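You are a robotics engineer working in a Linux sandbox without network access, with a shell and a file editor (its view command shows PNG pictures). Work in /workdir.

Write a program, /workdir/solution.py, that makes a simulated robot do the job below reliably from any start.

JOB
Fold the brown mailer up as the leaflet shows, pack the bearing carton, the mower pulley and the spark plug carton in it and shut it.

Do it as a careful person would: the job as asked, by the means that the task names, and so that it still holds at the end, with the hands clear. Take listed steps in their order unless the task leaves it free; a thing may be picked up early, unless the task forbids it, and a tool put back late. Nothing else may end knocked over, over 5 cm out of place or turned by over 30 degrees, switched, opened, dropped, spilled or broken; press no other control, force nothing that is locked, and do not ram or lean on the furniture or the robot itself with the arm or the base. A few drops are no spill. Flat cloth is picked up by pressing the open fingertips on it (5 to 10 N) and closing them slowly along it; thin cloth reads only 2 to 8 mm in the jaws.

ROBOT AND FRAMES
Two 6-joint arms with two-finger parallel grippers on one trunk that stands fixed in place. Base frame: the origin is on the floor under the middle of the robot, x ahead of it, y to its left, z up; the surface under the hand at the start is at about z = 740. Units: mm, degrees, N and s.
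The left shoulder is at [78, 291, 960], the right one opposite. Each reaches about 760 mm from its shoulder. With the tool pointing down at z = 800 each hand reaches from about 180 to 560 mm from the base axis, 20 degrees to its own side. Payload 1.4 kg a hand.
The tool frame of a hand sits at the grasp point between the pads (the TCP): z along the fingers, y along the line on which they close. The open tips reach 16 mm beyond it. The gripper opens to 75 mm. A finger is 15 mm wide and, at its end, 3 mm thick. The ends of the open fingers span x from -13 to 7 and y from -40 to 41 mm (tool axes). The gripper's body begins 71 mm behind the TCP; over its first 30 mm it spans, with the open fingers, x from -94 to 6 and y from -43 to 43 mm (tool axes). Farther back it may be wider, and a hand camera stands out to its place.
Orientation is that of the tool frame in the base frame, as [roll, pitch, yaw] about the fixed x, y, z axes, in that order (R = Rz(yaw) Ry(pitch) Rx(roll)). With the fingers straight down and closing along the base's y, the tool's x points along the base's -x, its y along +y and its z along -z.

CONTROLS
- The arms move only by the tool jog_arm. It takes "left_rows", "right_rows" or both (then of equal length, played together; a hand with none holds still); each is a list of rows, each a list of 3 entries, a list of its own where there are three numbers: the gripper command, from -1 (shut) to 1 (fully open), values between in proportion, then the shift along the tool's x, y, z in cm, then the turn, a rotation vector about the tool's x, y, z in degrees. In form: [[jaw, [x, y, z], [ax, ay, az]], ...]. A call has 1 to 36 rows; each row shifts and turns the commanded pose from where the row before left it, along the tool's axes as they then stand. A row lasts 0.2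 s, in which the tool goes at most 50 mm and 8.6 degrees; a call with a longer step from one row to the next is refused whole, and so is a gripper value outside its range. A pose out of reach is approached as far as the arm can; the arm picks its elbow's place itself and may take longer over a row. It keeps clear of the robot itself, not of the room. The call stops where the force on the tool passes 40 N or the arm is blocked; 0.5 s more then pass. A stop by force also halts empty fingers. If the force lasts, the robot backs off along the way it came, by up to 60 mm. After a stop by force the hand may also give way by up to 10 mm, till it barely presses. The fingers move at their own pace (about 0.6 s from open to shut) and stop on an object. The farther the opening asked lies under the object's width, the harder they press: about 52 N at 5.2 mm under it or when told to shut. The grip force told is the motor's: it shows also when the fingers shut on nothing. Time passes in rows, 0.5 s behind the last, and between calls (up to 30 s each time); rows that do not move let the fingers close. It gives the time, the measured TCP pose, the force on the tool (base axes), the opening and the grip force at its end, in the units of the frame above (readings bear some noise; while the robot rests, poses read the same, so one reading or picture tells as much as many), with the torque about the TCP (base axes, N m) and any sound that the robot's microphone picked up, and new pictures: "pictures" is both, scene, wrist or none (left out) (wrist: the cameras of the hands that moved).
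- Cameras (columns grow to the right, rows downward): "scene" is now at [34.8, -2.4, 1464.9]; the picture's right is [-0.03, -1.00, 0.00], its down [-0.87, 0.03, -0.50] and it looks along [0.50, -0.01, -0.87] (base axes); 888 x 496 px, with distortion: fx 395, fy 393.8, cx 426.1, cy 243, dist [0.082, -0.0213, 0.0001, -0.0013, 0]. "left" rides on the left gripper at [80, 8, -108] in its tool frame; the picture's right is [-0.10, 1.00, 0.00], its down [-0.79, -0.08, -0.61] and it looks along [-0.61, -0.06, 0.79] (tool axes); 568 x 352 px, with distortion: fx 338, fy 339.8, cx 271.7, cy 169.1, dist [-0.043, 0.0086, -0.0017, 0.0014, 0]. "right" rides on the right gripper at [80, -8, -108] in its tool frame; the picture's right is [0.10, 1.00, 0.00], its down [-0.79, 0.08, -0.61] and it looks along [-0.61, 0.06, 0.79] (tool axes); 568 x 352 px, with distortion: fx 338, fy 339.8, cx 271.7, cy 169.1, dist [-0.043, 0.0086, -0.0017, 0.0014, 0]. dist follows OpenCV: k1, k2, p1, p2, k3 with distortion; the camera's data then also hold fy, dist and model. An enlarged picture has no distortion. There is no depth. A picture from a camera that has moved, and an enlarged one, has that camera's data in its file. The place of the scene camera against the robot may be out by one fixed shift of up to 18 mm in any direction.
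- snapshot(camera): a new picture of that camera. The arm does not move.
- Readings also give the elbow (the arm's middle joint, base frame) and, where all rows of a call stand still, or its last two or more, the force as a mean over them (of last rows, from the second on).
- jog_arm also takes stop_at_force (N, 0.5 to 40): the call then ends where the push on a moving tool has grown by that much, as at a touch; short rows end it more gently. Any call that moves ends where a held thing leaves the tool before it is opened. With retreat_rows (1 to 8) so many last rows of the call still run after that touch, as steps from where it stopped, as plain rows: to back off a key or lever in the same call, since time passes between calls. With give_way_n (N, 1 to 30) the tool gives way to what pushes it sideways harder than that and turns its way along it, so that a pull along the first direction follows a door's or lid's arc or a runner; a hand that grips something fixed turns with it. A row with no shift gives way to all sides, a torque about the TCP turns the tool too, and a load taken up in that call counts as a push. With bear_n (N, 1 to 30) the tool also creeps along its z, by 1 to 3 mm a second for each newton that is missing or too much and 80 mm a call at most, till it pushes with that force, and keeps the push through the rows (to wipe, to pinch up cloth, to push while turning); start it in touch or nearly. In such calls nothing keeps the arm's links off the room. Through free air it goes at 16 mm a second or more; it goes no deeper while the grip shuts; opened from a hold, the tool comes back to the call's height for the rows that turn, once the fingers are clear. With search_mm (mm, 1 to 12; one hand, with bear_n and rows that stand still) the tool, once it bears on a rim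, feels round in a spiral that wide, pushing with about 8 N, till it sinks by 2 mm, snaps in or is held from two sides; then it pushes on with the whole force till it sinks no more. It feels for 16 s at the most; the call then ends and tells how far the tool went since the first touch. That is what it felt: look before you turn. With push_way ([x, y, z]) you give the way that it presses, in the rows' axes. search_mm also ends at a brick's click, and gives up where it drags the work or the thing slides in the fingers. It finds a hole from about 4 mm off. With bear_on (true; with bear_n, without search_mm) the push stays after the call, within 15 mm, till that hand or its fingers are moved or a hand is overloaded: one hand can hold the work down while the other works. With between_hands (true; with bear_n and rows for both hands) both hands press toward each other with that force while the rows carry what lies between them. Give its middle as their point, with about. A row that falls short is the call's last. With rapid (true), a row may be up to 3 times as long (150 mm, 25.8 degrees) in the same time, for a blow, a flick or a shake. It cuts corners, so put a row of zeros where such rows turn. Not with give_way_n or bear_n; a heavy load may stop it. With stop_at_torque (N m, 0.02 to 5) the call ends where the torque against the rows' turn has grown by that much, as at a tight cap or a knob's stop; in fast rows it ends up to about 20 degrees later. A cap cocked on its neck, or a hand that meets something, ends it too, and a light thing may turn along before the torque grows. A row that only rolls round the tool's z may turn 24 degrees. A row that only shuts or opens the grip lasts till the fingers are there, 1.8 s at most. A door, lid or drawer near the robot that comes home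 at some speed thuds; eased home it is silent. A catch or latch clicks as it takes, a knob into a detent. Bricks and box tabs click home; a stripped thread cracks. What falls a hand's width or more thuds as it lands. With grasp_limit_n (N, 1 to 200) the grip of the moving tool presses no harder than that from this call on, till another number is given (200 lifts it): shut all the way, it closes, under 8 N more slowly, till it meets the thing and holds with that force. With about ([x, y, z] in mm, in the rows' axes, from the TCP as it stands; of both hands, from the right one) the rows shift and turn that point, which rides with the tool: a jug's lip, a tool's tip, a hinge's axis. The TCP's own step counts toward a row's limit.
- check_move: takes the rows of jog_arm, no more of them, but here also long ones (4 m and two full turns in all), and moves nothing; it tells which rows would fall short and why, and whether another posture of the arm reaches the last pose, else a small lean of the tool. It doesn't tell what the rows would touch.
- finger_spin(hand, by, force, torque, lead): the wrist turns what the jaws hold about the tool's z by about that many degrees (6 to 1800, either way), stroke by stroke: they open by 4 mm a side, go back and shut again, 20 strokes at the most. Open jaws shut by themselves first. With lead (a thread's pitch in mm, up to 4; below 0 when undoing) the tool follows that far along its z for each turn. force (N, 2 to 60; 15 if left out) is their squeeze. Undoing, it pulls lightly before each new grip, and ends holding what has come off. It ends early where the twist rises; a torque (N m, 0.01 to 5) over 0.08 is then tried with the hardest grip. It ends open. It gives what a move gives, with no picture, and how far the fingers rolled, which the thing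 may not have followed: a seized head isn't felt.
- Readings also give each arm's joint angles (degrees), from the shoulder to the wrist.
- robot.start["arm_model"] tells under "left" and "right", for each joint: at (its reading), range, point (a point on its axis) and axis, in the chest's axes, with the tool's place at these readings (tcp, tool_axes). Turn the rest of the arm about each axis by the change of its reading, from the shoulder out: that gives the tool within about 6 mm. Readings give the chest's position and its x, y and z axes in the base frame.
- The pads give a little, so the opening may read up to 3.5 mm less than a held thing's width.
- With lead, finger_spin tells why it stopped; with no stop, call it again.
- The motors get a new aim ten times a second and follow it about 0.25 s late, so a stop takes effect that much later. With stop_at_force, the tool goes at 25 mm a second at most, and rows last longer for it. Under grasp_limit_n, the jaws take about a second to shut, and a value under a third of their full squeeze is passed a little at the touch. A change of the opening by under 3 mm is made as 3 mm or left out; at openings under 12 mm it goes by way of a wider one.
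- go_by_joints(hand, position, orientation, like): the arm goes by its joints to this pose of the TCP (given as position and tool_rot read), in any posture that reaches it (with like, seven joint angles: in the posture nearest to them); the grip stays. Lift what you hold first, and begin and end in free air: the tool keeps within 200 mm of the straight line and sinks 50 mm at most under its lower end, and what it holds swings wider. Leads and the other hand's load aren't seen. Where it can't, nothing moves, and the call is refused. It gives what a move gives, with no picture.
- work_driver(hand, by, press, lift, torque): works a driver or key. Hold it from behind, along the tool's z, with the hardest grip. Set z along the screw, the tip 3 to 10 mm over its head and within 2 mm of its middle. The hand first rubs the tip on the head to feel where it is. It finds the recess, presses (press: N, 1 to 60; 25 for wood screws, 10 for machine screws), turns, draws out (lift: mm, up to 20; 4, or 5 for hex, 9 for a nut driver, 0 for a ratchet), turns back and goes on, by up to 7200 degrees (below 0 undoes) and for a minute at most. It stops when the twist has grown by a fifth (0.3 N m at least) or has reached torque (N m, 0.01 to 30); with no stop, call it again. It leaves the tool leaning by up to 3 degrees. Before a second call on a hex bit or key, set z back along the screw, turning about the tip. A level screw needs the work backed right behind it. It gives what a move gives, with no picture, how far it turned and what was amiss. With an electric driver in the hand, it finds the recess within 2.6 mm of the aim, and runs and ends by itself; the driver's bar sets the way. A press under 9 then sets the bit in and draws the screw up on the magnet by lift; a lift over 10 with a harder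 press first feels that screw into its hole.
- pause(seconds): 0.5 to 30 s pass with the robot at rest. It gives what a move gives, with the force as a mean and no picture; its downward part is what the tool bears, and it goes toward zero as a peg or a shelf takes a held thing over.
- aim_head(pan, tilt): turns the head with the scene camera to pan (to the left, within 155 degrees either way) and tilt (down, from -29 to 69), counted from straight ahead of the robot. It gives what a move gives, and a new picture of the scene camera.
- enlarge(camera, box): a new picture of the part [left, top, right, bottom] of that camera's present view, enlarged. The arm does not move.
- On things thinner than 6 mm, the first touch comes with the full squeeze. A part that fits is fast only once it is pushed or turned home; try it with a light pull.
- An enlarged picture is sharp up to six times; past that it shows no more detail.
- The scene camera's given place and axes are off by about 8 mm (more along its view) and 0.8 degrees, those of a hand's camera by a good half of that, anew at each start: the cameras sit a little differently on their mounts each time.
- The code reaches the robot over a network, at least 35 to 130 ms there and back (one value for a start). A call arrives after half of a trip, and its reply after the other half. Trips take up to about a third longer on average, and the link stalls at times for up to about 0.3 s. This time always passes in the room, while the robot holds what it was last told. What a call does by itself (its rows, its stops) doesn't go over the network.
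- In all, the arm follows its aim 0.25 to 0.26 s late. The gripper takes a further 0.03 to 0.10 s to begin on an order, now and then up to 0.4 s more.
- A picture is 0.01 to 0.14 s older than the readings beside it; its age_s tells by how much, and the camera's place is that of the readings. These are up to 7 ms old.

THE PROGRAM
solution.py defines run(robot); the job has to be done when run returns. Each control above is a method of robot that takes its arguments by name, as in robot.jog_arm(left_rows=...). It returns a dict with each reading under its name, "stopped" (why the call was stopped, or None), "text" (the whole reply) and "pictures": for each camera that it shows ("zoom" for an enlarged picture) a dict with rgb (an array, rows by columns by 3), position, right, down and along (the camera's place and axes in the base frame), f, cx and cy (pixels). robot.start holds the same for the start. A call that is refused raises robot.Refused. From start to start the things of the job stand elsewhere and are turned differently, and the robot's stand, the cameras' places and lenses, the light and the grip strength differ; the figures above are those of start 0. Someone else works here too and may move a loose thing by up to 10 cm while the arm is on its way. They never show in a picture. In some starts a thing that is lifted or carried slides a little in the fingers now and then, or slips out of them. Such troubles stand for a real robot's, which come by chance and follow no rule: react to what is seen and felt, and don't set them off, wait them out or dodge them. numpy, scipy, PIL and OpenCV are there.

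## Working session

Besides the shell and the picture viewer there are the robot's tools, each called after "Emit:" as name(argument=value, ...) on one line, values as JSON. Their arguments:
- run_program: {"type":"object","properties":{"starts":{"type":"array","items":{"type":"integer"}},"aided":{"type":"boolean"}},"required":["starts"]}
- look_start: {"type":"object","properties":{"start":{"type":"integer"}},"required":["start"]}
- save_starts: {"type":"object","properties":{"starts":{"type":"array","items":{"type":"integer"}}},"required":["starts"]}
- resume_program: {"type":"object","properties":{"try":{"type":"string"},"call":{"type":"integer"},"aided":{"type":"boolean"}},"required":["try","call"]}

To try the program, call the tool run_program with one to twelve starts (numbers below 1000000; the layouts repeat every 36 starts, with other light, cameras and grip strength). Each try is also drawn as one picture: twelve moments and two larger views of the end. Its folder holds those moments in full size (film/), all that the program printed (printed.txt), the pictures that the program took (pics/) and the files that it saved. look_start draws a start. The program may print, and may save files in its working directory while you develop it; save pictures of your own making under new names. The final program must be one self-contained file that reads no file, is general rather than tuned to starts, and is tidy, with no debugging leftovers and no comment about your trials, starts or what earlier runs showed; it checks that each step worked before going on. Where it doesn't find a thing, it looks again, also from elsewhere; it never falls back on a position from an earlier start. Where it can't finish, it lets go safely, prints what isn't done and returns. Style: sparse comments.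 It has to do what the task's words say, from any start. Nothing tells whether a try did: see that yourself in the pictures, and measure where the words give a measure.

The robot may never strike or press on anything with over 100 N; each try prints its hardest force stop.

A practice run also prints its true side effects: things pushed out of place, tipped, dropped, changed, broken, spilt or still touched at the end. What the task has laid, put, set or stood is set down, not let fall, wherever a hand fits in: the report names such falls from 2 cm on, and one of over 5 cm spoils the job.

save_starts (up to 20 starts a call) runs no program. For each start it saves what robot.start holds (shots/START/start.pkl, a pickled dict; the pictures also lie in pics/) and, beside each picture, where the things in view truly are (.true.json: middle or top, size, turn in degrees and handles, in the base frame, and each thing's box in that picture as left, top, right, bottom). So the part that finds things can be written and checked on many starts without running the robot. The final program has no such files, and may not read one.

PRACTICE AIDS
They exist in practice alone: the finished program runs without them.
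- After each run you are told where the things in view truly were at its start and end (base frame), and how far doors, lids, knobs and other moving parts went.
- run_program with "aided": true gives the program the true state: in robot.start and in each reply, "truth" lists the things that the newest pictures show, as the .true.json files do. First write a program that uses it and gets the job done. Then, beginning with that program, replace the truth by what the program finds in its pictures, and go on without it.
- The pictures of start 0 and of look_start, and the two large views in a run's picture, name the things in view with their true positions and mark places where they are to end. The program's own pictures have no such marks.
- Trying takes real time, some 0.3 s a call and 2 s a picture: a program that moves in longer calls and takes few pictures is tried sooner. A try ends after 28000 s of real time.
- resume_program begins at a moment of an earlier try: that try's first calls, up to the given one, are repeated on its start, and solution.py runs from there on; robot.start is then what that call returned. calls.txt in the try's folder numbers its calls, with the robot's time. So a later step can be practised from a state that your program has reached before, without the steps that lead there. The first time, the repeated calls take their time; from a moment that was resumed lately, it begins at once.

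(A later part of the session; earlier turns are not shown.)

```bash
cd /workdir; cat src/job.py
```

```text
# ---------------------------------------------------------------- poses, for the right hand in the mailer's frame

FRONT = np.array([0.0, -1, 0])
OUTWARD = np.array([1.0, 0, 0])
DOWN = np.array([0.0, 0, -1])
HOME = on_table(380, 0, -90)
SIGN = {'back': 1, 'front': -1}
SLANT = {'back': 28, 'front': 44}
WIDTH = {SPARK: 30, BEARING: 54, PULLEY: 54}
GRASP_TILT = {SPARK: 27, BEARING: 15, PULLEY: 15}
ROOM = {SPARK: 28, BEARING: 77.5, PULLEY: 77.5}
WORKTOP = np.array([[x, y, TABLE] for x in (180, 780) for y in (-570, 570)])


def leaning(lean, tilt):
    """The fingers' direction for a hand that leans outward and tilts towards the front."""
    return np.array([-sind(lean) * cosd(tilt), sind(tilt), -cosd(lean) * cosd(tilt)])


def finger(u, v, w, lean=0.0, tilt=25.0, offset=0.0, camera=FRONT):
    return tool([u, v, w], leaning(lean, tilt), camera, offset)


def astride(u, w):
    return finger(u, 7, w, 0, 29)


def stowing(name, u, v, w):
    """The hand's pose with a thing in the mailer."""
    return finger(u, v - 7, w, 0, 27) if name == SPARK else finger(u, v, w, 15, 9, camera=OUTWARD)


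def edgewise(name, folds, u, v, slant, offset=0.0, w=1.5):
    """Jaws round a panel from its side, the hand turned by slant towards the lid."""
    along, camera = [-cosd(slant), -sind(slant), 0], np.array([sind(slant), -cosd(slant), 0])
    return place(name, folds) @ tool([u, v, w], along, camera, offset)


def by_ear(wall, angle, bend, slant, offset=0.0):
    name, s = f'right {wall} ear', SIGN[wall]
    return edgewise(name, {wall: angle, name: bend}, 140, s * 104.5, s * slant, offset)


def overhand(wall, angle, bend):
    """The grip on an ear with the hand turned half round, for a wall that leans over the floor."""
    return by_ear(wall, angle, bend, 36 if wall == 'back' else 21) @ back(-4) @ about(TIP, rz(180))


def pointing(hand, track, enough=np.inf):
    """Poses that lead a fingertip along points of the base frame, and how easy they are for the arm.

    Without roll both pads touch, which holds best; that is taken if its ease is enough.
    """
    options = []
    for roll in (0, -45, 45, -75, 75):
        poses = []
        for p in track:
            out = np.array([p[0] - 60, p[1] - (300 if hand == 'left' else -300), 0])
            lean = np.interp(norm(out), [230, 420, 640, 710], [0, 15, 43, 53])
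            poses.append(tool(p, out / norm(out) * sind(lean) + DOWN * cosd(lean), rz(roll) @ -out))
        options.append((poses, min(ease(hand, T) for T in poses)))
    return max(options, key=lambda option: min(option[1], enough))


def beside(p, a, b):
    """Distance from p to the stretch from a to b."""
    return norm(p - a - (b - a) * np.clip((p - a) @ (b - a) / max(norm(b - a) ** 2, 1e-6), 0, 1))


# ---------------------------------------------------------------- the job

class Job(Arms):

    def __init__(self, robot):
        super().__init__(robot)
        self.fix, self.mounts = np.eye(4), {}
        self.M, self.folds, self.pinched = HOME, {}, TABLE

    def at(self, hand, T):
        return self.M @ sided(hand, T)

    def pushing(self, hand, T, force, offset=0.0):
        """The command for pose T with a force (u, v, w) at the fingertips or beside them."""
        s = 1 if hand == 'right' else -1
        return loaded(hand, self.at(hand, T), self.M[:3, :3] @ np.multiply(force, [s, 1, 1]), TIP + [0, s * offset, 0])

    def both(self, poses, hands=HANDS):
        return {h: [self.at(h, T) for T in poses] for h in hands}

    def park(self, hands=HANDS, u=300, v=-40, jaws=None):
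        self.travel({h: HOME @ sided(h, finger(u, v, 190, 10, 10)) for h in hands}, jaws, settle=False)

    def holding(self, hands, low=1.0, high=5.0):
        return all(low < self.width(h) < high for h in hands)

    def pinch(self, hands, grasp, jaws, reach, *creases):
        """Slides the jaws over a panel and shuts them; grasp(k) gives the pose if it is k degrees off what was seen."""
        for k in (0, -14, 14, 0):
            T = grasp(k)
            self.approach(hands, [up(40) @ T @ back(reach + 20), T @ back(reach)], jaws, *creases)
            self.move(self.both([T], hands), mm=12)
            self.grip(hands, rows=4)
            if self.holding(hands):
                return
            self.note('missed', 'lr')  #D
            self.leave(hands, jaws, reach)
            self.look(*creases)
        raise Failed('a panel could not be gripped')

    def leave(self, hands, jaws, reach):
        self.grip(hands, jaws)
        self.move({h: self.aim(h) @ back(reach) for h in hands}, mm=15)

    def let_go(self):
        """Stops pushing, sets down what is carried, opens the hands and takes them away."""
        self.move({h: self.pose(h) for h in HANDS}, mm=10, deg=3)
        for h in HANDS:
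            if self.width(h) > self.jaws[h] + 20:
                self.move({h: up(TABLE + 5 - self.tip(h)[2]) @ self.aim(h)}, mm=8, stop_at_force=15)
            self.grip([h], min(75, self.width(h) + 18), grasp_limit_n=200)
        self.move({h: [self.aim(h) @ back(60), up(80) @ self.aim(h) @ back(60)] for h in HANDS}, mm=15)
        self.park()

    # ------------------------------------------------------------ looking

    def view(self, points, border=12):
        """An enlarged scene picture that holds the points."""
        pixels = self.wide.project(points, self.wide.pose @ self.fix)
        low = np.maximum(pixels.min(0) - border, 0)
        high = np.minimum(pixels.max(0) + border, self.wide.card.shape[::-1])
        view = View(self.call('enlarge', camera='scene', box=[*map(int, low), *map(int, high)])['pictures']['zoom'])
        view.pose = view.pose @ self.fix
        return view

    def fit(self, view, M, folds, free):
        def unpack(x):
            return M @ pose([*x[:2], 0], rz(x[2])), {**folds, **{n: folds.get(n, 0) + a for n, a in zip(free, x[3:])}}

        def draw(x):
            T, angles = unpack(x)
            return [view.project(apply(T, rims(angles)))]
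        x, share = align([(view.card, view.behind)], draw, CUTS, [40, 40, 15, *free.values()])
        return *unpack(x), share

    def seek(self, view, turns, reach):
        return search(view, view.from_above(view.card - view.behind), rims(self.folds), CUTS, self.M, turns, reach)

    def look(self, *creases, held=False):
        """Finds the mailer again and measures the creases named. Returns how far it has moved."""
        loose = [n for n in ('back', 'lid', 'tuck', 'left wing', 'right wing') if 'back' in self.folds]
        free = {**dict.fromkeys(loose, 4), **dict.fromkeys(creases, 12)}
        dots, M, folds, share = rims(self.folds), self.M, self.folds, 0.3
        for turns in [None] if held else [None, range(-30, 31, 5), range(-75, 76, 5)]:
            start = self.seek(self.view(WORKTOP), turns, 200)[0] if turns else self.M
            view = self.sight = self.view(apply(start, dots), 20)
            fits = [self.fit(view, start, self.folds, free)]
            if creases and fits[0][2] < 0.65:
                fits.append(self.fit(view, fits[0][0], unfold(view, *fits[0][:2], creases), free))
            best = max(fits, key=lambda fit: fit[2])
            if best[2] > share + (0.1 if turns else 0):
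                M, folds, share = best
            self.seen(M, folds, share, creases)  #D
            if share > 0.55:
                break
        if share <= 0.3 and not held:
            raise Failed('the mailer was lost from sight')
        moved = np.abs(apply(M - self.M, dots)).max()
        self.M, self.folds = M, folds
        return moved

    def approach(self, hands, stops, jaws, *creases, settle=True, held=False):
        """Goes through poses in the mailer's frame, and again if the mailer is not where it was."""
        for _ in range(3):
            self.travel(self.both(stops, hands), jaws, settle)
            if self.look(*creases, held=held) < 8:
                return
            stops = [up(25) @ stops[-1], stops[-1]]

    def find_blank(self):
        for u, tilt in ((440, 60), (500, 66), (500, 54)):
            self.park(u=u, v=-80, jaws=75)
            self.M = HOME
            self.wide = View(self.call('aim_head', pan=0, tilt=tilt)['pictures']['scene'])
            M, score = self.seek(self.wide, range(0, 360, 5), 320)
            view = self.view(apply(M, rims({})))
            self.M, _, share = self.fit(view, M, {}, {})
            if score > 0.6 and share > 0.3:
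                return view
        raise Failed('the flat mailer was not found')

    def calibrate(self):
        """The hands look at the flat blank from several postures, which shows where they truly are."""
        for _ in range(3):
            self.fix, self.zero, self.mounts = np.eye(4), {h: np.zeros(6) for h in HANDS}, {}
            scene, shots = self.find_blank(), {h: [] for h in HANDS}
            centre = apply(self.M, [0, 50, 0])
            N = on_table(np.clip(centre[0] - 50, 360, 420), np.clip(centre[1], -70, 70), -90)
            for T in (finger(150, -40, 130, 10, 0), finger(150, 60, 65, 12, 0), finger(185, -70, 60, 42, 0),
                      finger(170, 0, 90, 58, 15), finger(120, 0, 100, 0, 27),
                      finger(130, 0, 110, 15, 5, camera=OUTWARD), finger(200, 0, 80, 30, 25, camera=OUTWARD)):
                self.travel({h: N @ sided(h, T) for h in HANDS}, settle=False)
                for h in HANDS:
                    shots[h].append((self.hand_view(h), self.angles(h), self.reading(h)))
            self.park(u=440, v=-80)
            again, _, share = self.fit(self.view(apply(self.M, rims({}))), self.M, {}, {})
            if share > 0.3 and gap(again, self.M)[0] < 2.5 and gap(again, self.M)[1] < 1:
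                self.M, self.fix, hands, share = calibrate(scene, shots, self.M)
                self.zero, self.mounts = ({h: hands[h][k] for h in HANDS} for k in (0, 1))
                print('cal %.2f' % share, *self.zero.values(), self.fix[:3, 3])  #D
                if share > 0.5:
                    return
        raise Failed('the cameras could not be matched with the hands')

    def hand_view(self, hand):
        view = View(self.call('snapshot', camera=hand)['pictures'][hand])
        if hand in self.mounts:
            view.pose = self.pose(hand) @ self.mounts[hand]
        return view

    def survey(self):
        """Finds the table's front edge, the leaflet's foot and the places that have bare table round them."""
        view = self.view(WORKTOP)
        x, y = GRID[..., 0], GRID[..., 1]
        table = view.from_above(view.table) > 0.5
        self.edge = x[(table & (np.abs(y) < 450)).sum(1) > 80].min()
        white = cv2.morphologyEx(np.uint8(view.from_above(view.pale) > 0.5), cv2.MORPH_OPEN, np.ones((3, 20)))
        self.foot = x[(white > 0) & (x > 560) & (np.abs(y) < 260)].min(initial=800)
        top = cv2.morphologyEx(np.uint8(table), cv2.MORPH_CLOSE, np.ones((25, 25)))
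        self.room = cv2.distanceTransform(top, cv2.DIST_L2, 3) * CELL

    def outlooks(self):
        """Pictures of the table: from the head with the arms in several places, then from the hands."""
        yield self.view(WORKTOP)
        for u in (440, 520):
            self.park(u=u, v=-80)
            yield self.view(WORKTOP)
        for v in (-120, 160):
            self.travel({h: HOME @ sided(h, finger(470, v, 200, 0, 0, camera=OUTWARD)) for h in HANDS}, settle=False)
            yield from map(self.hand_view, HANDS)
        self.park(u=440, v=-80)

    def find(self, name):
        for view in self.outlooks():
            T, score = spot(view, name)
            print('  spot', name[0], I(T[:2, 3]), '%.2f' % score)  #D
            if score > 0.42:
                return trace(view, name, T)
        raise Failed(f'the {name} was not found')

    def eye(self, hand, name, T):
        """A thing's pose as the hand above it sees it, or None if it is no longer at T."""
        view = self.hand_view(hand)
        U, score = spot(view, name, T, 40)
        U = trace(view, name, U)
        print('  eye', name[0], I(U[:2, 3] - T[:2, 3]), '%.2f' % score)  #D
        return U if score > 0.42 and gap(T, U)[0] < 30 else None

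    # ------------------------------------------------------------ making room

    def slide(self, tracks, force, enough=np.inf):
        """Presses closed fingertips on what lies under the first points and draws it along the rest."""
        poses = {h: pointing(h, track, enough)[0] for h, track in tracks.items()}
        self.travel({h: [up(70) @ P[0], up(16) @ P[0]] for h, P in poses.items()}, 0)
        pulls = {h: force * (DOWN + capped(track[-1] - track[-2], 0.33)) for h, track in tracks.items()}
        self.play({h: [(T, 0) for T in [up(8) @ P[0], P[0]] + [loaded(h, P[0], DOWN * force * k) for k in (0.3, 0.6, 1, 1, 1)]
                       + [loaded(h, T, force * (DOWN + capped(way, 0.33))) for T, way in zip(P[1:], np.diff(tracks[h], axis=0))]]
                   for h, P in poses.items()})
        lags = {h: pose(capped((track[-1] - self.tip(h)) * [1, 1, 0], 20)) for h, track in tracks.items()}
        self.move({h: lags[h] @ loaded(h, P[-1], pulls[h]) for h, P in poses.items()}, mm=8)
        self.move({h: [self.pose(h), up(70) @ self.pose(h)] for h in poses}, mm=15, deg=4)

    def aside(self, name, things):
        """Draws a thing to a free place at the side, out of the hands' way."""
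        T, others = things[name], [U[:3, 3] for n, U in things.items() if n != name]
        hand, side = HANDS[int(T[1, 3] < 0)], np.sign(T[1, 3])
        above = pointing(hand, [T[:3, 3] + [0, 0, 17]], 2)[0][0] @ back(80)
        self.travel({hand: [up(60) @ above, above]}, 0, settle=False)
        T = self.eye(hand, name, T)
        if T is None:
            return
        start = T[:3, 3] + [0, 0, 17]
        spots = [np.array([x, y * side, start[2]]) for x in range(310, 560, 20) for y in range(400, 520, 10)]

        def cost(p):
            room = self.room[tuple(np.int32((p[:2] - GRID[0, 0]) / CELL))]
            crowd = sum(max(0, 125 - norm(q - p)) + max(0, 80 - beside(q, start, p)) for q in others)
            return norm(p - start) + 8 * max(0, 465 - abs(p[1])) + 30 * max(0, 62 - room) + 15 * crowd
        goal = min(spots, key=cost)
        start -= capped(goal - start, 4)
        self.slide({hand: start + np.linspace(0, 1, int(norm(goal - start) / 12) + 3)[:, None] ** 1.4 * (goal - start)}, 6, 2)

    def clear_table(self):
        self.survey()
        for _ in range(16):
            things = {name: self.find(name) for name in SHAPES}
            print('  things', *[I(T[:2, 3]) for T in things.values()])  #D
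            near = [n for n, T in things.items() if abs(T[1, 3]) < 425 or not 260 < T[0, 3] < 590]
            if not near:
                return
            self.aside(max(near, key=lambda n: abs(things[n][1, 3])), things)
            self.park(u=440, v=-80)
        raise Failed('no room could be made round the mailer')

    def drag(self, goal):
        """Two fingertips draw the mailer towards the goal, clear of the leaflet."""
< truncated lines 309-627 >
...return finger(u, -8, w, 0, 20)
        self.folds.update({hand + ' outer': 90, hand + ' top': 85, hand + ' inner': 95})
        self.look(held=True)
        self.approach([hand], [top(88)], 0, held=True)
        self.move({hand: [self.at(hand, top(68)), self.pushing(hand, top(70), [0, 0.2 * force, -force])]}, mm=6)
        self.note('apex', hand[0])  #D
        self.move(self.both([top(70), top(115)], [hand]), mm=15)

    def close_side(self, hand, held):
        before = self.clicks
        self.roll_side(hand, held)
        for force in (14, 18, 22):
            self.iron_side(hand)
            self.latch_side(hand, force)
            if self.clicks >= before + 2:
                self.park([hand])
                return self.free_box(other(hand), held)
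            self.travel(self.both([finger(100, -3, 95, 0, 27)], [hand]), 60)
            self.move(self.both([finger(100, -3, 36, 0, 27)], [hand]), mm=12)
            self.play({hand: [(self.at(hand, finger(u, -3, 36, 0, 27)), k) for u, k in np.linspace((100, 60), (105, 14), 8)]})
        raise Failed(f'the {hand} wall did not click home')

    def fold_right(self):
        """The walls are set nearly upright and held so by their left ears while the right side is rolled in."""
        self.bring(405, 'back')
        for kept, loose in (('back', 'front'), ('front', 'back')):
            self.tilt_wall('right', kept, 88)
            self.tilt_wall('left', loose, 86.5)
            self.leave(['left'], 30, 60)
            if loose == 'back' or self.wall_angle(loose) > 83:
                break
            self.leave(['right'], 30, 60)
        held = self.hold_box('left')
        self.move({'right': self.pose('right')})
        self.leave(['right'], 30, 70)
        self.park(['right'])
        self.note('held', 'l')  #D
        self.close_side('right', held)

    def fold_left(self):
        self.look()
        held = self.hold_box('right')
        self.carry_box('right', held, on_table(390, 0, -90))
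        self.close_side('left', held)
        for hand in HANDS:
            self.latch_side(hand, 18, 102)
            self.park([hand])

    # ------------------------------------------------------------ packing

    def gripping(self, name, hand):
        return self.holding([hand], WIDTH[name] - 7, WIDTH[name] + 4)

    def pick(self, name, hand, T):
        """Takes a thing from the table. Returns whether the hand has it."""
        def grasp(T, turn, z):
            way = rz(turn)[:, 0]
            return tool([*T[:2, 3], TABLE + z], way * sind(GRASP_TILT[name]) + DOWN * cosd(GRASP_TILT[name]), -way)

        def best(T, turns):
            return max(turns, key=lambda a: min(25, *(ease(hand, grasp(T, a, z)) for z in (5, 70))) - abs(wrap(a)) / 10)
        turn = best(T, yaw_of(T) + np.arange(0, 360, ALIKE[name]))
        self.travel({hand: [grasp(T, turn, 130), grasp(T, turn, 15) @ back(70)]}, min(75, WIDTH[name] + 30))
        T = self.eye(hand, name, T)
        if T is None:
            return False
        turn += wrap((yaw_of(T) - turn) * 360 / ALIKE[name]) * ALIKE[name] / 360
        self.move({hand: grasp(T, turn, 35)}, mm=15)
        self.move({hand: grasp(T, turn, 5)}, mm=8)
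        self.grip([hand], rows=6, grasp_limit_n=12)
        self.note('got', hand[0])  #D
        self.pinched = self.tip(hand)[2]
        self.move({hand: grasp(T, turn, 30)}, mm=12)
        return self.gripping(name, hand)

    def put(self, name, hand, side):
        """Carries a thing in low, lifts it over the wall and sets it down."""
        first, height = 58 * side, self.pinched - TABLE + 3
        clear_of_chest = pose([max(0, 375 - self.tip(hand)[0]), 0, 0]) @ self.aim(hand)
        self.travel({hand: [clear_of_chest, self.at(hand, stowing(name, 230, -25, 35))]}, settle=False)
        if not self.gripping(name, hand):
            return
        self.look()
        way = [stowing(name, *p) for p in ((185, -25, 100), (first, -25, 100), (first, 4, 90))]
        if not self.travel(self.both(way, [hand])):
            return self.let_go()
        self.note('over', hand[0])  #D
        if self.gripping(name, hand):
            self.look(held=True)
            self.move(self.both([stowing(name, first, 4, height + 15)], [hand]), mm=15)
            self.move(self.both([stowing(name, first, 4, height + 4)], [hand]), mm=6)
            self.set_down(name, hand, side, height)

    def set_down(self, name, hand, side, height):
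        """Brings a thing along the floor into a close row with the others, which leaves room for the wings."""
        T = self.at(hand, stowing(name, 42 * side, 4, height + 4))
        self.move({hand: T}, mm=6)
        self.note('slid', hand[0])  #D
        self.move({hand: pose(capped((apply(T, TIP) - self.tip(hand)) * [1, 1, 0], 8) + 6 * DOWN) @ T}, mm=4)
        self.note('down', hand[0])  #D
        self.grip([hand], WIDTH[name] + 8)
        self.move(self.both([stowing(name, 42 * side, 4, 90), stowing(name, 42 * side, -25, 110)], [hand]), mm=20)

    def shift(self, name, hand, side, T):
        """Takes a thing anew that lies at T in the mailer, but not in its place."""
        u, v = T[0, 3] * (1 if hand == 'right' else -1), np.clip(T[1, 3], -20, 20)
        turn = wrap((yaw_of(T) - 90) * 360 / ALIKE[name]) * ALIKE[name] / 360

        def grasp(w):
            return self.M @ about(T[:3, 3], rz(np.clip(turn, -30, 30))) @ sided(hand, stowing(name, u, v, w))
        self.travel({hand: [self.at(hand, stowing(name, u, -25, 110)), grasp(90)]}, WIDTH[name] + 16)
        self.move({hand: grasp(9)}, mm=10)
        self.grip([hand], rows=6, grasp_limit_n=12)
        self.note('again', hand[0])  #D
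        self.set_down(name, hand, side, self.tip(hand)[2] - TABLE)

    def locate(self, name):
        """A thing's pose in the mailer's frame, be it in the mailer or on the table."""
        T, score = spot(self.sight, name, self.M @ up(3), [45, 85])
        print('  inside', name[0], '%.2f' % score)  #D
        return inv(self.M) @ (trace(self.sight, name, T) if score > 0.5 else self.find(name))

    def pack(self):
        """The spark plug carton goes in the middle, the others to either side of it."""
        shifts = dict.fromkeys(SHAPES, 0)
        for _ in range(16):
            self.look()
            taken = 0
            for name, (dots, _) in SHAPES.items():
                T = self.locate(name)
                inside = abs(T[0, 3]) < 100 and abs(T[1, 3]) < 65
                print('  at', name[0], I(T[:2, 3]), '%.0f' % np.abs(apply(T, dots)[:, 0]).max())  #D
                if not inside or np.abs(apply(T, dots)[:, 0]).max() > ROOM[name] and shifts[name] < 2:
                    break
                taken = 0 if name == SPARK else np.sign(T[0, 3])
            else:
                return
            hand = HANDS[int(T[0, 3] > 0)]
            side = 0 if name == SPARK else -1 if taken == np.sign(T[0, 3]) else 1
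            if inside:
                shifts[name] += 1
                self.shift(name, hand, abs(side), T)
            elif self.pick(name, hand, self.M @ T):
                self.put(name, hand, side)
            self.grip([hand], 75, 1, grasp_limit_n=200)
            self.travel({hand: up(max(0, TABLE + 110 - self.tip(hand)[2])) @ self.aim(hand)}, settle=False)
            self.park([hand])
            self.where()  #D
        raise Failed(f'the {name} could not be packed')

    # ------------------------------------------------------------ the lid

    def fold_flap(self):
        """The left hand holds the lid while the right one creases the flap, lightly, so that it will grip the front wall."""
        self.look('lid')
        wall = self.folds['back']

        def lid(a):
            return edgewise('lid', {'back': wall, 'lid': a}, 84, 178, 14)

        def flap(a):
            return edgewise('tuck', {**self.folds, 'tuck': a}, 40, 283, 42)
        self.pinch(['left'], lambda k: lid(self.folds['lid'] + k / 2), 30, 80, 'lid')
        self.note('lid', 'l')  #D
        self.move({'left': self.pushing('left', lid(-8), 3 * DOWN)}, deg=3)
        self.folds['lid'] = -8
        self.look('lid', 'tuck')
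        self.pinch(['right'], lambda k: flap(self.folds['tuck'] + k), 44, 62, 'tuck')
        self.note('flap', 'lr')  #D
        self.move(self.both([flap(a) for a in np.linspace(6, 104, 13)], ['right']))
        self.note('turned', 'lr')  #D
        self.wait(5)
        self.move(self.both([flap(a) for a in np.linspace(96, 54, 6)], ['right']))
        self.leave(['right'], 30, 70)
        self.park(['right'])
        self.move(self.both([lid(2)], ['left']), deg=3)
        self.leave(['left'], 30, 85)
        self.folds.update(lid=0, tuck=53)

    def crease_wings(self):
        self.look('lid', 'tuck')

        def wing(a):
            return edgewise('right wing', {**self.folds, 'right wing': a}, 122, 195, 14)
        self.pinch(HANDS, lambda k: wing(k - 3), 40, 45, 'lid')
        self.note('wings', 'lr')  #D
        self.move(self.both([wing(a) for a in np.linspace(6, 98, 13)]))
        self.note('turned', 'lr')  #D
        self.wait(10)
        self.move(self.both([wing(a) for a in np.linspace(90, 54, 6)]))
        self.leave(HANDS, 26, 50)
        self.folds.update({h + ' wing': 53 for h in HANDS})

    def forking(self, hand, a, push=0.0, lid=None, down=0.0, clear=0.0):
        """Command and opening for one finger on a wing at angle a and the other behind the lid."""
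        front = 3 + 35 * sind(a)
        jaws = np.interp(a, [120, 145], [58, front + 2])
        folds = self.folds if lid is None else {**self.folds, 'lid': lid}
        T = edgewise('lid', folds, 97 + 35 * cosd(a), 200, 14, w=front - jaws / 2) @ back(clear)
        return self.pushing(hand, T, [-push, 0, -down]), jaws

    def squeeze_wings(self):
        """Folds both wings flat against the lid, so that they stay square to it; the left hand keeps its hold."""
        self.look('lid', 'left wing', 'right wing')
        start = min(self.folds[h + ' wing'] for h in HANDS)
        angles = [*np.linspace(start, 120, 12), *np.linspace(124, 175, 12)]
        self.travel({h: self.forking(h, start, clear=40)[0] for h in HANDS}, 58)
        self.note('beside', 'lr')  #D
        self.play({h: self.line(h, self.forking(h, start, 2)[0], None, 8)
                   + [self.forking(h, a, np.interp(a, [start, 95, 135, 170], [2, 7.5, 7.5, 0])) for a in angles]
                   for h in HANDS})
        self.grip(HANDS)
        self.note('squeezed', 'lr')  #D
        self.move({h: [self.forking(h, 175, 0, a, 2.5)[0] for a in np.linspace(self.folds['lid'], 36, 8)] for h in HANDS})
        self.folds.update({'lid': 36, 'left wing': 175, 'right wing': 102})
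        self.wait(6)
        self.play({'right': [self.forking('right', a) for a in np.linspace(170, 90, 10)]})
        self.move({'right': [self.forking('right', 90, clear=45)[0], up(60) @ self.forking('right', 90, clear=60)[0]]}, mm=15)
        self.note('free', 'l')  #D

    def tuck_in(self):
        """The left hand lowers the lid while a finger of the right one bends the flap in behind the front wall."""
        self.look('lid', 'tuck')
        folds, held, hinge = dict(self.folds), self.pose('left'), apply(self.M @ place('back', self.folds), [0, 133.2, 1.5])

        def step(lid, a, force, clear=0.0):
            flap = self.M @ place('tuck', {**folds, 'lid': lid, 'tuck': a})
            point, push = apply(flap, [10, 303, 0]), flap[:3, 2] * force
            T = tool(point, self.M[:3, :3] @ [-0.3, 0.42, -0.9], self.M[:3, 0], 37.5) @ back(clear)
            U = about(hinge, rotv(self.M[:3, 0] * (lid - folds['lid']))) @ held
            return {'right': (loaded('right', T, push, TIP + [0, 37.5, 0]), 75),
                    'left': (loaded('left', U, 3 * DOWN - push * [0.9, 0.9, 0.8], apply(inv(U), point)), 0)}

        def go(steps):
            self.play({h: [s[h] for s in steps] for h in HANDS})
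        start = folds['tuck']
        self.move({'left': [step(a, start, 0)['left'][0] for a in np.linspace(folds['lid'], 52, 6)]})
        self.travel({'right': [up(50) @ step(54, start, 0, 45)['right'][0], step(54, start, 0, 25)['right'][0]]}, 75)
        self.note('ridge', 'lr')  #D
        go([step(54, start, 0, d) for d in (16, 8, 0)]
           + [step(54, a, np.interp(a, [start, 95], [1, 9])) for a in np.linspace(start, 110, 15)])
        self.note('bent', 'lr')  #D
        go([step(a, 110, 9) for a in np.linspace(54, 69, 10)])
        self.note('lowered', 'lr')  #D
        go([step(69, 110, f) for f in (7, 5, 3, 1, 0)] + [step(69, 85, 0), step(69, 85, 0, 50)])
        self.folds.update(lid=69, tuck=100)
        self.note('in', 'lr')  #D

    def on_lid(self, hand, a, r, force, clear=0.0):
        """The command for a fingertip that presses on the lid at angle a, at r from its crease."""
        T = finger(*apply(place('lid', {**self.folds, 'lid': a}), [35, 133.2 + r, 0]), 20, 5) @ back(clear)
        return self.pushing(hand, T, force * DOWN)

    def hand_over(self):
        """The right hand pins lid and box near the crease while the left one slips out from under its wing."""
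        self.travel(self.both([finger(260, 0, 170, 20, 5)], ['right']), 0, settle=False)
        self.look('lid', held=True)
        start = self.folds['lid']
        self.travel({'right': [self.on_lid('right', start, 50, 0, d) for d in (70, 20)]}, 0)
        self.move({'right': [self.on_lid('right', start, 50, f) for f in (0, 5, 10)]}, mm=7)
        self.note('on', 'lr')  #D
        held = self.pose('left')
        self.play({'left': [(held @ back(d), 16) for d in (0, 0, 0, *range(5, 90, 7))]})
        self.note('out', 'lr')  #D
        self.move({'right': self.on_lid('right', 82, 50, 12)}, mm=5)
        self.folds.update({'lid': 88, 'left wing': 100})
        self.note('held', 'r')  #D

    def press_lid(self):
        """The left hand presses the lid home near its front edge. Returns whether it came level with the walls."""
        self.look('lid', held=True)
        start = self.folds['lid']
        self.travel({'left': [up(90) @ self.aim('left')] + [self.on_lid('left', start, 108, 0, d) for d in (70, 20)]}, 0)
        for force in (15, 22):
            self.move({'left': [self.on_lid('left', start, 108, 0), self.on_lid('left', 90, 108, force)]}, mm=6)
            self.note('pressed', 'lr')  #D
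            level = self.tip('left')[2] - TABLE < 71
            if level:
                break
        self.move({h: [self.pose(h), up(70) @ self.pose(h)] for h in HANDS}, mm=10)
        self.park()
        self.folds.update({'lid': 90, 'tuck': 90, 'left wing': 90, 'right wing': 90})
        return level

    def shut_lid(self):
        self.squeeze_wings()
        self.tuck_in()
        self.hand_over()
        if not self.press_lid():
            raise Failed('something holds the lid ajar')
        self.look('lid')
        if self.folds['lid'] < 82:
            raise Failed('the lid sprang open')
```

```bash
cd /workdir; cat src/core.py src/card.py
```

```text
"""Fold the roll-end mailer, pack three things in it and shut it."""
import re

import cv2
import numpy as np
from scipy.optimize import least_squares
from scipy.spatial.transform import Rotation

HANDS = ('left', 'right')
TABLE = 740.0
TIP = np.array([2.0, 0.0, 16.0])


class Failed(Exception):
    pass


# ---------------------------------------------------------------- geometry

def sind(a):
    return np.sin(np.radians(a))


def cosd(a):
    return np.cos(np.radians(a))


def wrap(a):
    return (a + 180) % 360 - 180


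def norm(v):
    return float(np.linalg.norm(v))


def capped(v, limit):
    return v * min(1.0, limit / max(norm(v), 1e-9))


def rotv(v):
    return cv2.Rodrigues(np.radians(np.asarray(v, float)))[0]


def rvec(R):
    return np.degrees(Rotation.from_matrix(R).as_rotvec())


def rx(a):
    return rotv([a, 0, 0])


def ry(a):
    return rotv([0, a, 0])


def rz(a):
    return rotv([0, 0, a])


def pose(p, R=np.eye(3)):
    T = np.eye(4)
    T[:3, :3], T[:3, 3] = R, p
    return T


def inv(T):
    return pose(-T[:3, :3].T @ T[:3, 3], T[:3, :3].T)


def apply(T, p):
    return np.asarray(p, float) @ T[:3, :3].T + T[:3, 3]


def about(p, R):
    return pose(p - R @ np.asarray(p, float), R)


def up(z):
    return pose([0, 0, z])


def back(d):
    return pose([0, 0, -d])


def nudge(x):
    return pose(x[:3], rotv(x[3:6]))


def lerp(A, B, t):
    return pose(A[:3, 3] + t * (B[:3, 3] - A[:3, 3]), A[:3, :3] @ rotv(t * rvec(A[:3, :3].T @ B[:3, :3])))


def gap(A, B):
    return norm(B[:3, 3] - A[:3, 3]), norm(rvec(A[:3, :3].T @ B[:3, :3]))


def on_table(x, y, yaw):
    return pose([x, y, TABLE], rz(yaw))


def yaw_of(T):
    return float(np.degrees(np.arctan2(T[1, 0], T[0, 0])))


def tool(tip, along, camera, offset=0.0):
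    """Tool pose that has its fingertips (or a point beside them) at tip."""
    z = np.asarray(along, float) / norm(along)
    x = camera - z * (z @ camera)
    x /= norm(x)
    R = np.c_[x, np.cross(z, x), z]
    return pose(tip - R @ (TIP + [0, offset, 0]), R)


def sided(hand, T):
    """Poses are written for the right hand and mirrored for the left."""
    return T if hand == 'right' else np.diag([-1.0, 1, 1, 1]) @ T @ np.diag([1.0, -1, 1, 1])


def other(hand):
    return 'left' if hand == 'right' else 'right'


# ---------------------------------------------------------------- arm model

LOW = np.array([-145, -85, 25, -85, 9, -114.0])
HIGH = np.array([170, 115, 172, 85, 171, 114.0])
STIFFNESS = np.radians([80, 80, 80, 10, 10, 10.0]) * 1000
FLANGE = np.array([[0, 0, 1], [0, 1, 0], [-1, 0, 0.0]])
FOREARM = np.hypot(245, 60)
HULL = np.array([[x, y, z] for z in (-70, -100) for x in (-94, 6) for y in (-45, 45)]
                + [[100, 0, -102], [100, 0, -134], [-90, 0, -166], [2, 0, -166]], float)


def forward(hand, q):
    s = 1 if hand == 'left' else -1
    R = rz(-s * q[0])
    p = np.array([60, 300 * s, 960.0]) + R @ [20, 0, 0]
    for turn, link in ((q[1], [0, 0, 264]), (q[2] - 90, [245, 0, 60]), (q[3], [74, 0, 0])):
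        R = R @ ry(turn)
        p = p + R @ link
    R = R @ rz(s * (q[4] - 90)) @ rx(-s * q[5])
    return pose(p + R @ [166.3, 0, -44], R @ FLANGE)


def joints(hand, T):
    s = 1 if hand == 'left' else -1
    d = apply(T, [-44, 0, -166.3]) - [60, 300 * s, 960]
    heading = np.degrees(np.arctan2(d[1], d[0]))
    N = rz(-heading) @ T[:3, :3] @ FLANGE.T
    yaw = np.degrees(np.arcsin(np.clip(N[1, 0], -1, 1)))
    pitch = (np.degrees(np.arctan2(-N[2, 0], N[0, 0])) + 120) % 360 - 120
    N = (ry(pitch) @ rz(yaw)).T @ N
    c = rz(-heading) @ d - [20, 0, 0] - ry(pitch) @ [74, 0, 0]
    bend = np.arccos(np.clip((c[0] ** 2 + c[2] ** 2 - 264 ** 2 - FOREARM ** 2) / (528 * FOREARM), -1, 1))
    q1 = np.degrees(np.arctan2(c[0], c[2]) - np.arctan2(FOREARM * np.sin(bend), 264 + FOREARM * np.cos(bend)))
    q2 = np.degrees(bend + np.arctan2(60, 245))
    return np.array([-s * heading, q1, q2, pitch - q1 - q2 + 90, 90 + s * yaw,
                     -s * np.degrees(np.arctan2(N[2, 1], N[1, 1]))])


def margin(hand, T):
    q = joints(hand, T)
    return float(min((q - LOW).min(), (HIGH - q).min()))


def ease(hand, T):
    """The least of what the joints have left, in degrees, and of the room to chest and table, in mm."""
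    x, y, z = apply(T, HULL).T
    return min(margin(hand, T), np.max([x - 165, np.abs(y) - 440, z - 905], 0).min(), z.min() - TABLE - 12)


def sag(q):
    """Degrees by which the gears give under the arm's own weight."""
    wrist = 1.5 * cosd(q[1] + q[2] + q[3] - 90)
    elbow = wrist + 4.9 * cosd(q[1] + q[2] - 104)
    return np.array([0, 0.07 * (elbow + 8.5 * sind(q[1])), 0.09 * elbow, 0.45 * wrist, 0, 0])


def nearest(hand, T, last=None, shift=0.0):
    """Joint angles that come nearest to T within the limits and without a leap from last."""
    q, low, high = joints(hand, T), LOW + shift, HIGH + shift
    if (q > low).all() and (q < high).all() and (last is None or np.abs(q - last).max() < 25):
        return q
    start = np.clip(q if last is None else last, low + 0.1, high - 0.1)

    def miss(q):
        U = forward(hand, q)
        return np.r_[apply(U - T, TIP), 0.8 * rvec(U[:3, :3].T @ T[:3, :3]), 0.15 * (q - start)]
    return least_squares(miss, start, bounds=(low, high), max_nfev=20).x


def loaded(hand, T, force, at=TIP):
    """The command under which the soft arm stands at T while it exerts force."""
    q = nearest(hand, T)
    U = forward(hand, q)
    lever = np.array([apply(forward(hand, q + d) - U, at) for d in np.eye(6) * 0.01]) * np.degrees(100)
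    return forward(hand, q + lever @ force / STIFFNESS) @ inv(U) @ T


# ---------------------------------------------------------------- motion

class Arms:
    """Plays paths of (true pose, opening in mm), allowing for the joints' offsets and lag."""

    def __init__(self, robot):
        self.robot, self.reply = robot, dict(robot.start)
        self.zero = {h: np.zeros(6) for h in HANDS}
        self.trim = {h: np.zeros(3) for h in HANDS}
        self.sent = {h: (self.angles(h), self.reading(h)) for h in HANDS}
        self.jaws = {h: self.width(h) for h in HANDS}
        self.clicks = 0

    def reading(self, hand):
        turn = Rotation.from_euler('xyz', self.reply[hand + '_tool_rot'], degrees=True)
        return pose(self.reply[hand + '_position'], turn.as_matrix())

    def angles(self, hand):
        return np.delete(self.reply[hand + '_joint angles'], 2)

    def width(self, hand):
        return self.reply[hand + '_grip_width']

    def true(self, hand, q):
        return q + self.zero[hand] + sag(q)

    def pose(self, hand):
        return forward(hand, self.true(hand, self.angles(hand)))

    def tip(self, hand):
        return apply(self.pose(hand), TIP)

    def wanted(self, hand):
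        return self.true(hand, self.sent[hand][0])

    def aim(self, hand):
        return pose(-self.trim[hand]) @ forward(hand, self.wanted(hand))

    def call(self, name, **args):
        reply = getattr(self.robot, name)(**args)
        self.reply.update(reply)
        self.clicks += sum(line.count('click') for line in reply['text'].split('\n') if line.startswith('heard'))
        return reply

    def wait(self, seconds):
        self.call('pause', seconds=seconds)

    def drive(self, steps, **options):
        """Runs steps of {hand: (joint command, opening)}. Returns False if it could not go all the way."""
        setbacks = 0
        while steps and setbacks < 6:
            batch, passed, last = [], [], {h: self.sent[h][0] for h in HANDS}
            for i, step in enumerate(steps):
                if len(batch) >= 36 or step.keys() != steps[0].keys():
                    break
                gaps = [gap(forward(h, last[h]), forward(h, q)) for h, (q, _) in step.items()]
                n = int(max(max(d / 44, a / 8) for d, a in gaps)) + 1
                for k in range(1, n + 1):
                    batch.append({h: (last[h] + (q - last[h]) * k / n, jaws) for h, (q, jaws) in step.items()})
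                    passed.append(i + (k == n))
                last.update({h: q for h, (q, _) in step.items()})
            batch, sent = batch[:36], [dict(self.sent)]
            rows = {h + '_rows': [] for h in batch[0]}
            for step in batch:
                sent.append({**sent[-1], **{h: (q, forward(h, q)) for h, (q, _) in step.items()}})
                for h, (_, self.jaws[h]) in step.items():
                    D = inv(sent[-2][h][1]) @ sent[-1][h][1]
                    rows[h + '_rows'].append([float(np.clip(self.jaws[h] / 37.5 - 1, -1, 1)),
                                              capped(D[:3, 3] / 10, 4.99).tolist(), capped(rvec(D[:3, :3]), 8.59).tolist()])
            reply = self.call('jog_arm', **rows, **options)
            done, self.sent = len(batch), sent[-1]
            short = re.search(r'can: rows? (\d+)', reply['text'])
            if reply['stopped']:
                held = {h: (self.sent[h][0], self.jaws[h]) for h in HANDS}
                self.sent = {h: (self.angles(h), self.reading(h)) for h in HANDS}
                row = re.search(r'row (\d+)', reply['stopped'])
                if 'left the tool' not in reply['stopped'] or not row:
                    return False
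                steps, setbacks = steps[([0] + passed)[int(row[1]) - 1]:], setbacks + 1
                steps, done = [{**held, **steps[0]}] + steps[1:], 0
            elif short:
                done, setbacks = int(short[1]), setbacks + 1
                self.sent = {h: sent[done - (h + ' hand out of reach' in reply['text'])][h] for h in HANDS}
                done = min(done + 2, len(batch))
            steps = steps[([0] + passed)[done]:]
        return not steps

    def play(self, paths, **options):
        count, steps, last = max(map(len, paths.values())), [], {h: self.wanted(h) for h in paths}
        for i in range(count):
            steps.append({})
            for h, path in paths.items():
                T, jaws = path[min(i, len(path) - 1)]
                q = last[h] = nearest(h, pose(self.trim[h]) @ T, last[h], self.zero[h])
                steps[-1][h] = q - self.zero[h] - sag(q - self.zero[h]), jaws
        return self.drive(steps, **options)

    def line(self, hand, goals, jaws=None, mm=35, deg=7):
        A, path = self.aim(hand), []
        for B in goals if isinstance(goals, list) else [goals]:
            d, a = gap(A, B)
            n = int(max(d / mm, a / deg)) + 1
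            path += [(lerp(A, B, (i + 1) / n), self.jaws[hand] if jaws is None else jaws) for i in range(n)]
            A = B
        return path

    def move(self, goals, jaws=None, mm=35, deg=7, **options):
        return self.play({h: self.line(h, T, jaws, mm, deg) for h, T in goals.items()}, **options)

    def travel(self, goals, jaws=None, settle=True, **options):
        """Through free air: the tips go straight, the wrist turns the way that its joints allow."""
        paths = {}
        for h, stops in goals.items():
            A, qa, paths[h] = self.aim(h), self.wanted(h), []
            self.trim[h] = np.zeros(3)
            for B in stops if isinstance(stops, list) else [stops]:
                qb = nearest(h, B, None, self.zero[h])
                B = forward(h, qb)
                n = int(max(gap(A, B)[0] / 38, norm((qb - qa)[3:]) / 7.5)) + 1
                for t in np.linspace(0, 1, n + 1)[1:]:
                    R = forward(h, qa + t * (qb - qa))[:3, :3]
                    tip = apply(A + t * (B - A), TIP)
                    paths[h].append((pose(tip - R @ TIP, R), self.jaws[h] if jaws is None else jaws))
                A, qa = B, qb
        done = self.play(paths, **options)
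        if done and settle:
            self.settle(goals)
        return done

    def settle(self, hands):
        """Takes out the lag of hands that rest in free air; later paths keep the correction."""
        for _ in range(2):
            paths = {}
            for h in hands:
                T = self.aim(h)
                lag = apply(T, TIP) - self.tip(h)
                if norm(lag) > 1.5:
                    self.trim[h] = capped(self.trim[h] + 0.8 * lag, 14)
                    paths[h] = [(T, self.jaws[h])]
            if paths:
                self.play(paths)

    def grip(self, hands, jaws=0.0, rows=3, **options):
        return self.drive([{h: (self.sent[h][0], jaws) for h in hands}] * rows, **options)


# ---------------------------------------------------------------- the mailer
# Its frame: u to the right, v towards the lid, w up, from the middle of its floor.

def both_sides(half):
    return half + [(-u, v) for u, v in half[::-1]]


def panels():
    """name: (parent, point on the crease, axis of the crease, outline on the flat blank)"""
    ear = [(105, 70), (163, 70), (167.3, 74.4), (167.3, 115.5), (142, 129.3), (105, 132)]
    wing = [(97, 136.3), (106.5, 137.6), (115, 141.6), (124.6, 148.9), (136.8, 162.4), (147, 177.2),
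            (154.6, 191.4), (154.6, 235.5), (97, 256)]
    inner = [(182.1, -64), (247.3, -60.7), (247.3, -50), (250.5, -47), (250.5, -23), (247.3, -20.5),
             (247.3, 20.5), (250.5, 23), (250.5, 47), (247.3, 50), (247.3, 60.7), (182.1, 64)]
    out = {
        'floor': (None, None, None, both_sides([(108.2, -66.5), (108.2, 66.5)])),
        'front': ('floor', (0, -66.5), (-1, 0),
                  both_sides([(3, -122.5), (8, -126), (11, -133.2), (105, -133.2), (105, -66.5)])),
        'back': ('floor', (0, 66.5), (1, 0), both_sides([(105, 66.5), (105, 133.2)])),
        'lid': ('back', (0, 133.2), (1, 0), both_sides([(97, 133.2), (97, 263)])),
        'tuck': ('lid', (0, 263), (1, 0),
                 both_sides([(92.3, 263), (92.3, 301), (90.5, 310), (86, 316.5), (79, 321), (70, 322.7)]))}
    for hand, s in zip(HANDS, (-1, 1)):
        for name, parent, crease, outline in (
                ('front ear', 'front', 105, [(u, -v) for u, v in ear]),
                ('back ear', 'back', 105, ear),
                ('wing', 'lid', 97, wing),
                ('outer', 'floor', 108.2, [(108.2, -67.5), (175.3, -67.5), (175.3, 67.5), (108.2, 67.5)]),
                ('top', hand + ' outer', 175.3, [(175.3, -64.3), (182.1, -64), (182.1, 64), (175.3, 64.3)]),
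                ('inner', hand + ' top', 182.1, inner)):
            out[f'{hand} {name}'] = (parent, (s * crease, 0), (0, -s), [(s * u, v) for u, v in outline])
    return out


PANELS = panels()


def place(name, folds):
    """Takes points of a panel from the flat blank to the folded mailer."""
    parent, point, axis, _ = PANELS[name]
    if parent is None:
        return np.eye(4)
    return place(parent, folds) @ about([*point, 1.5], rotv(np.array([*axis, 0]) * folds.get(name, 0)))
```

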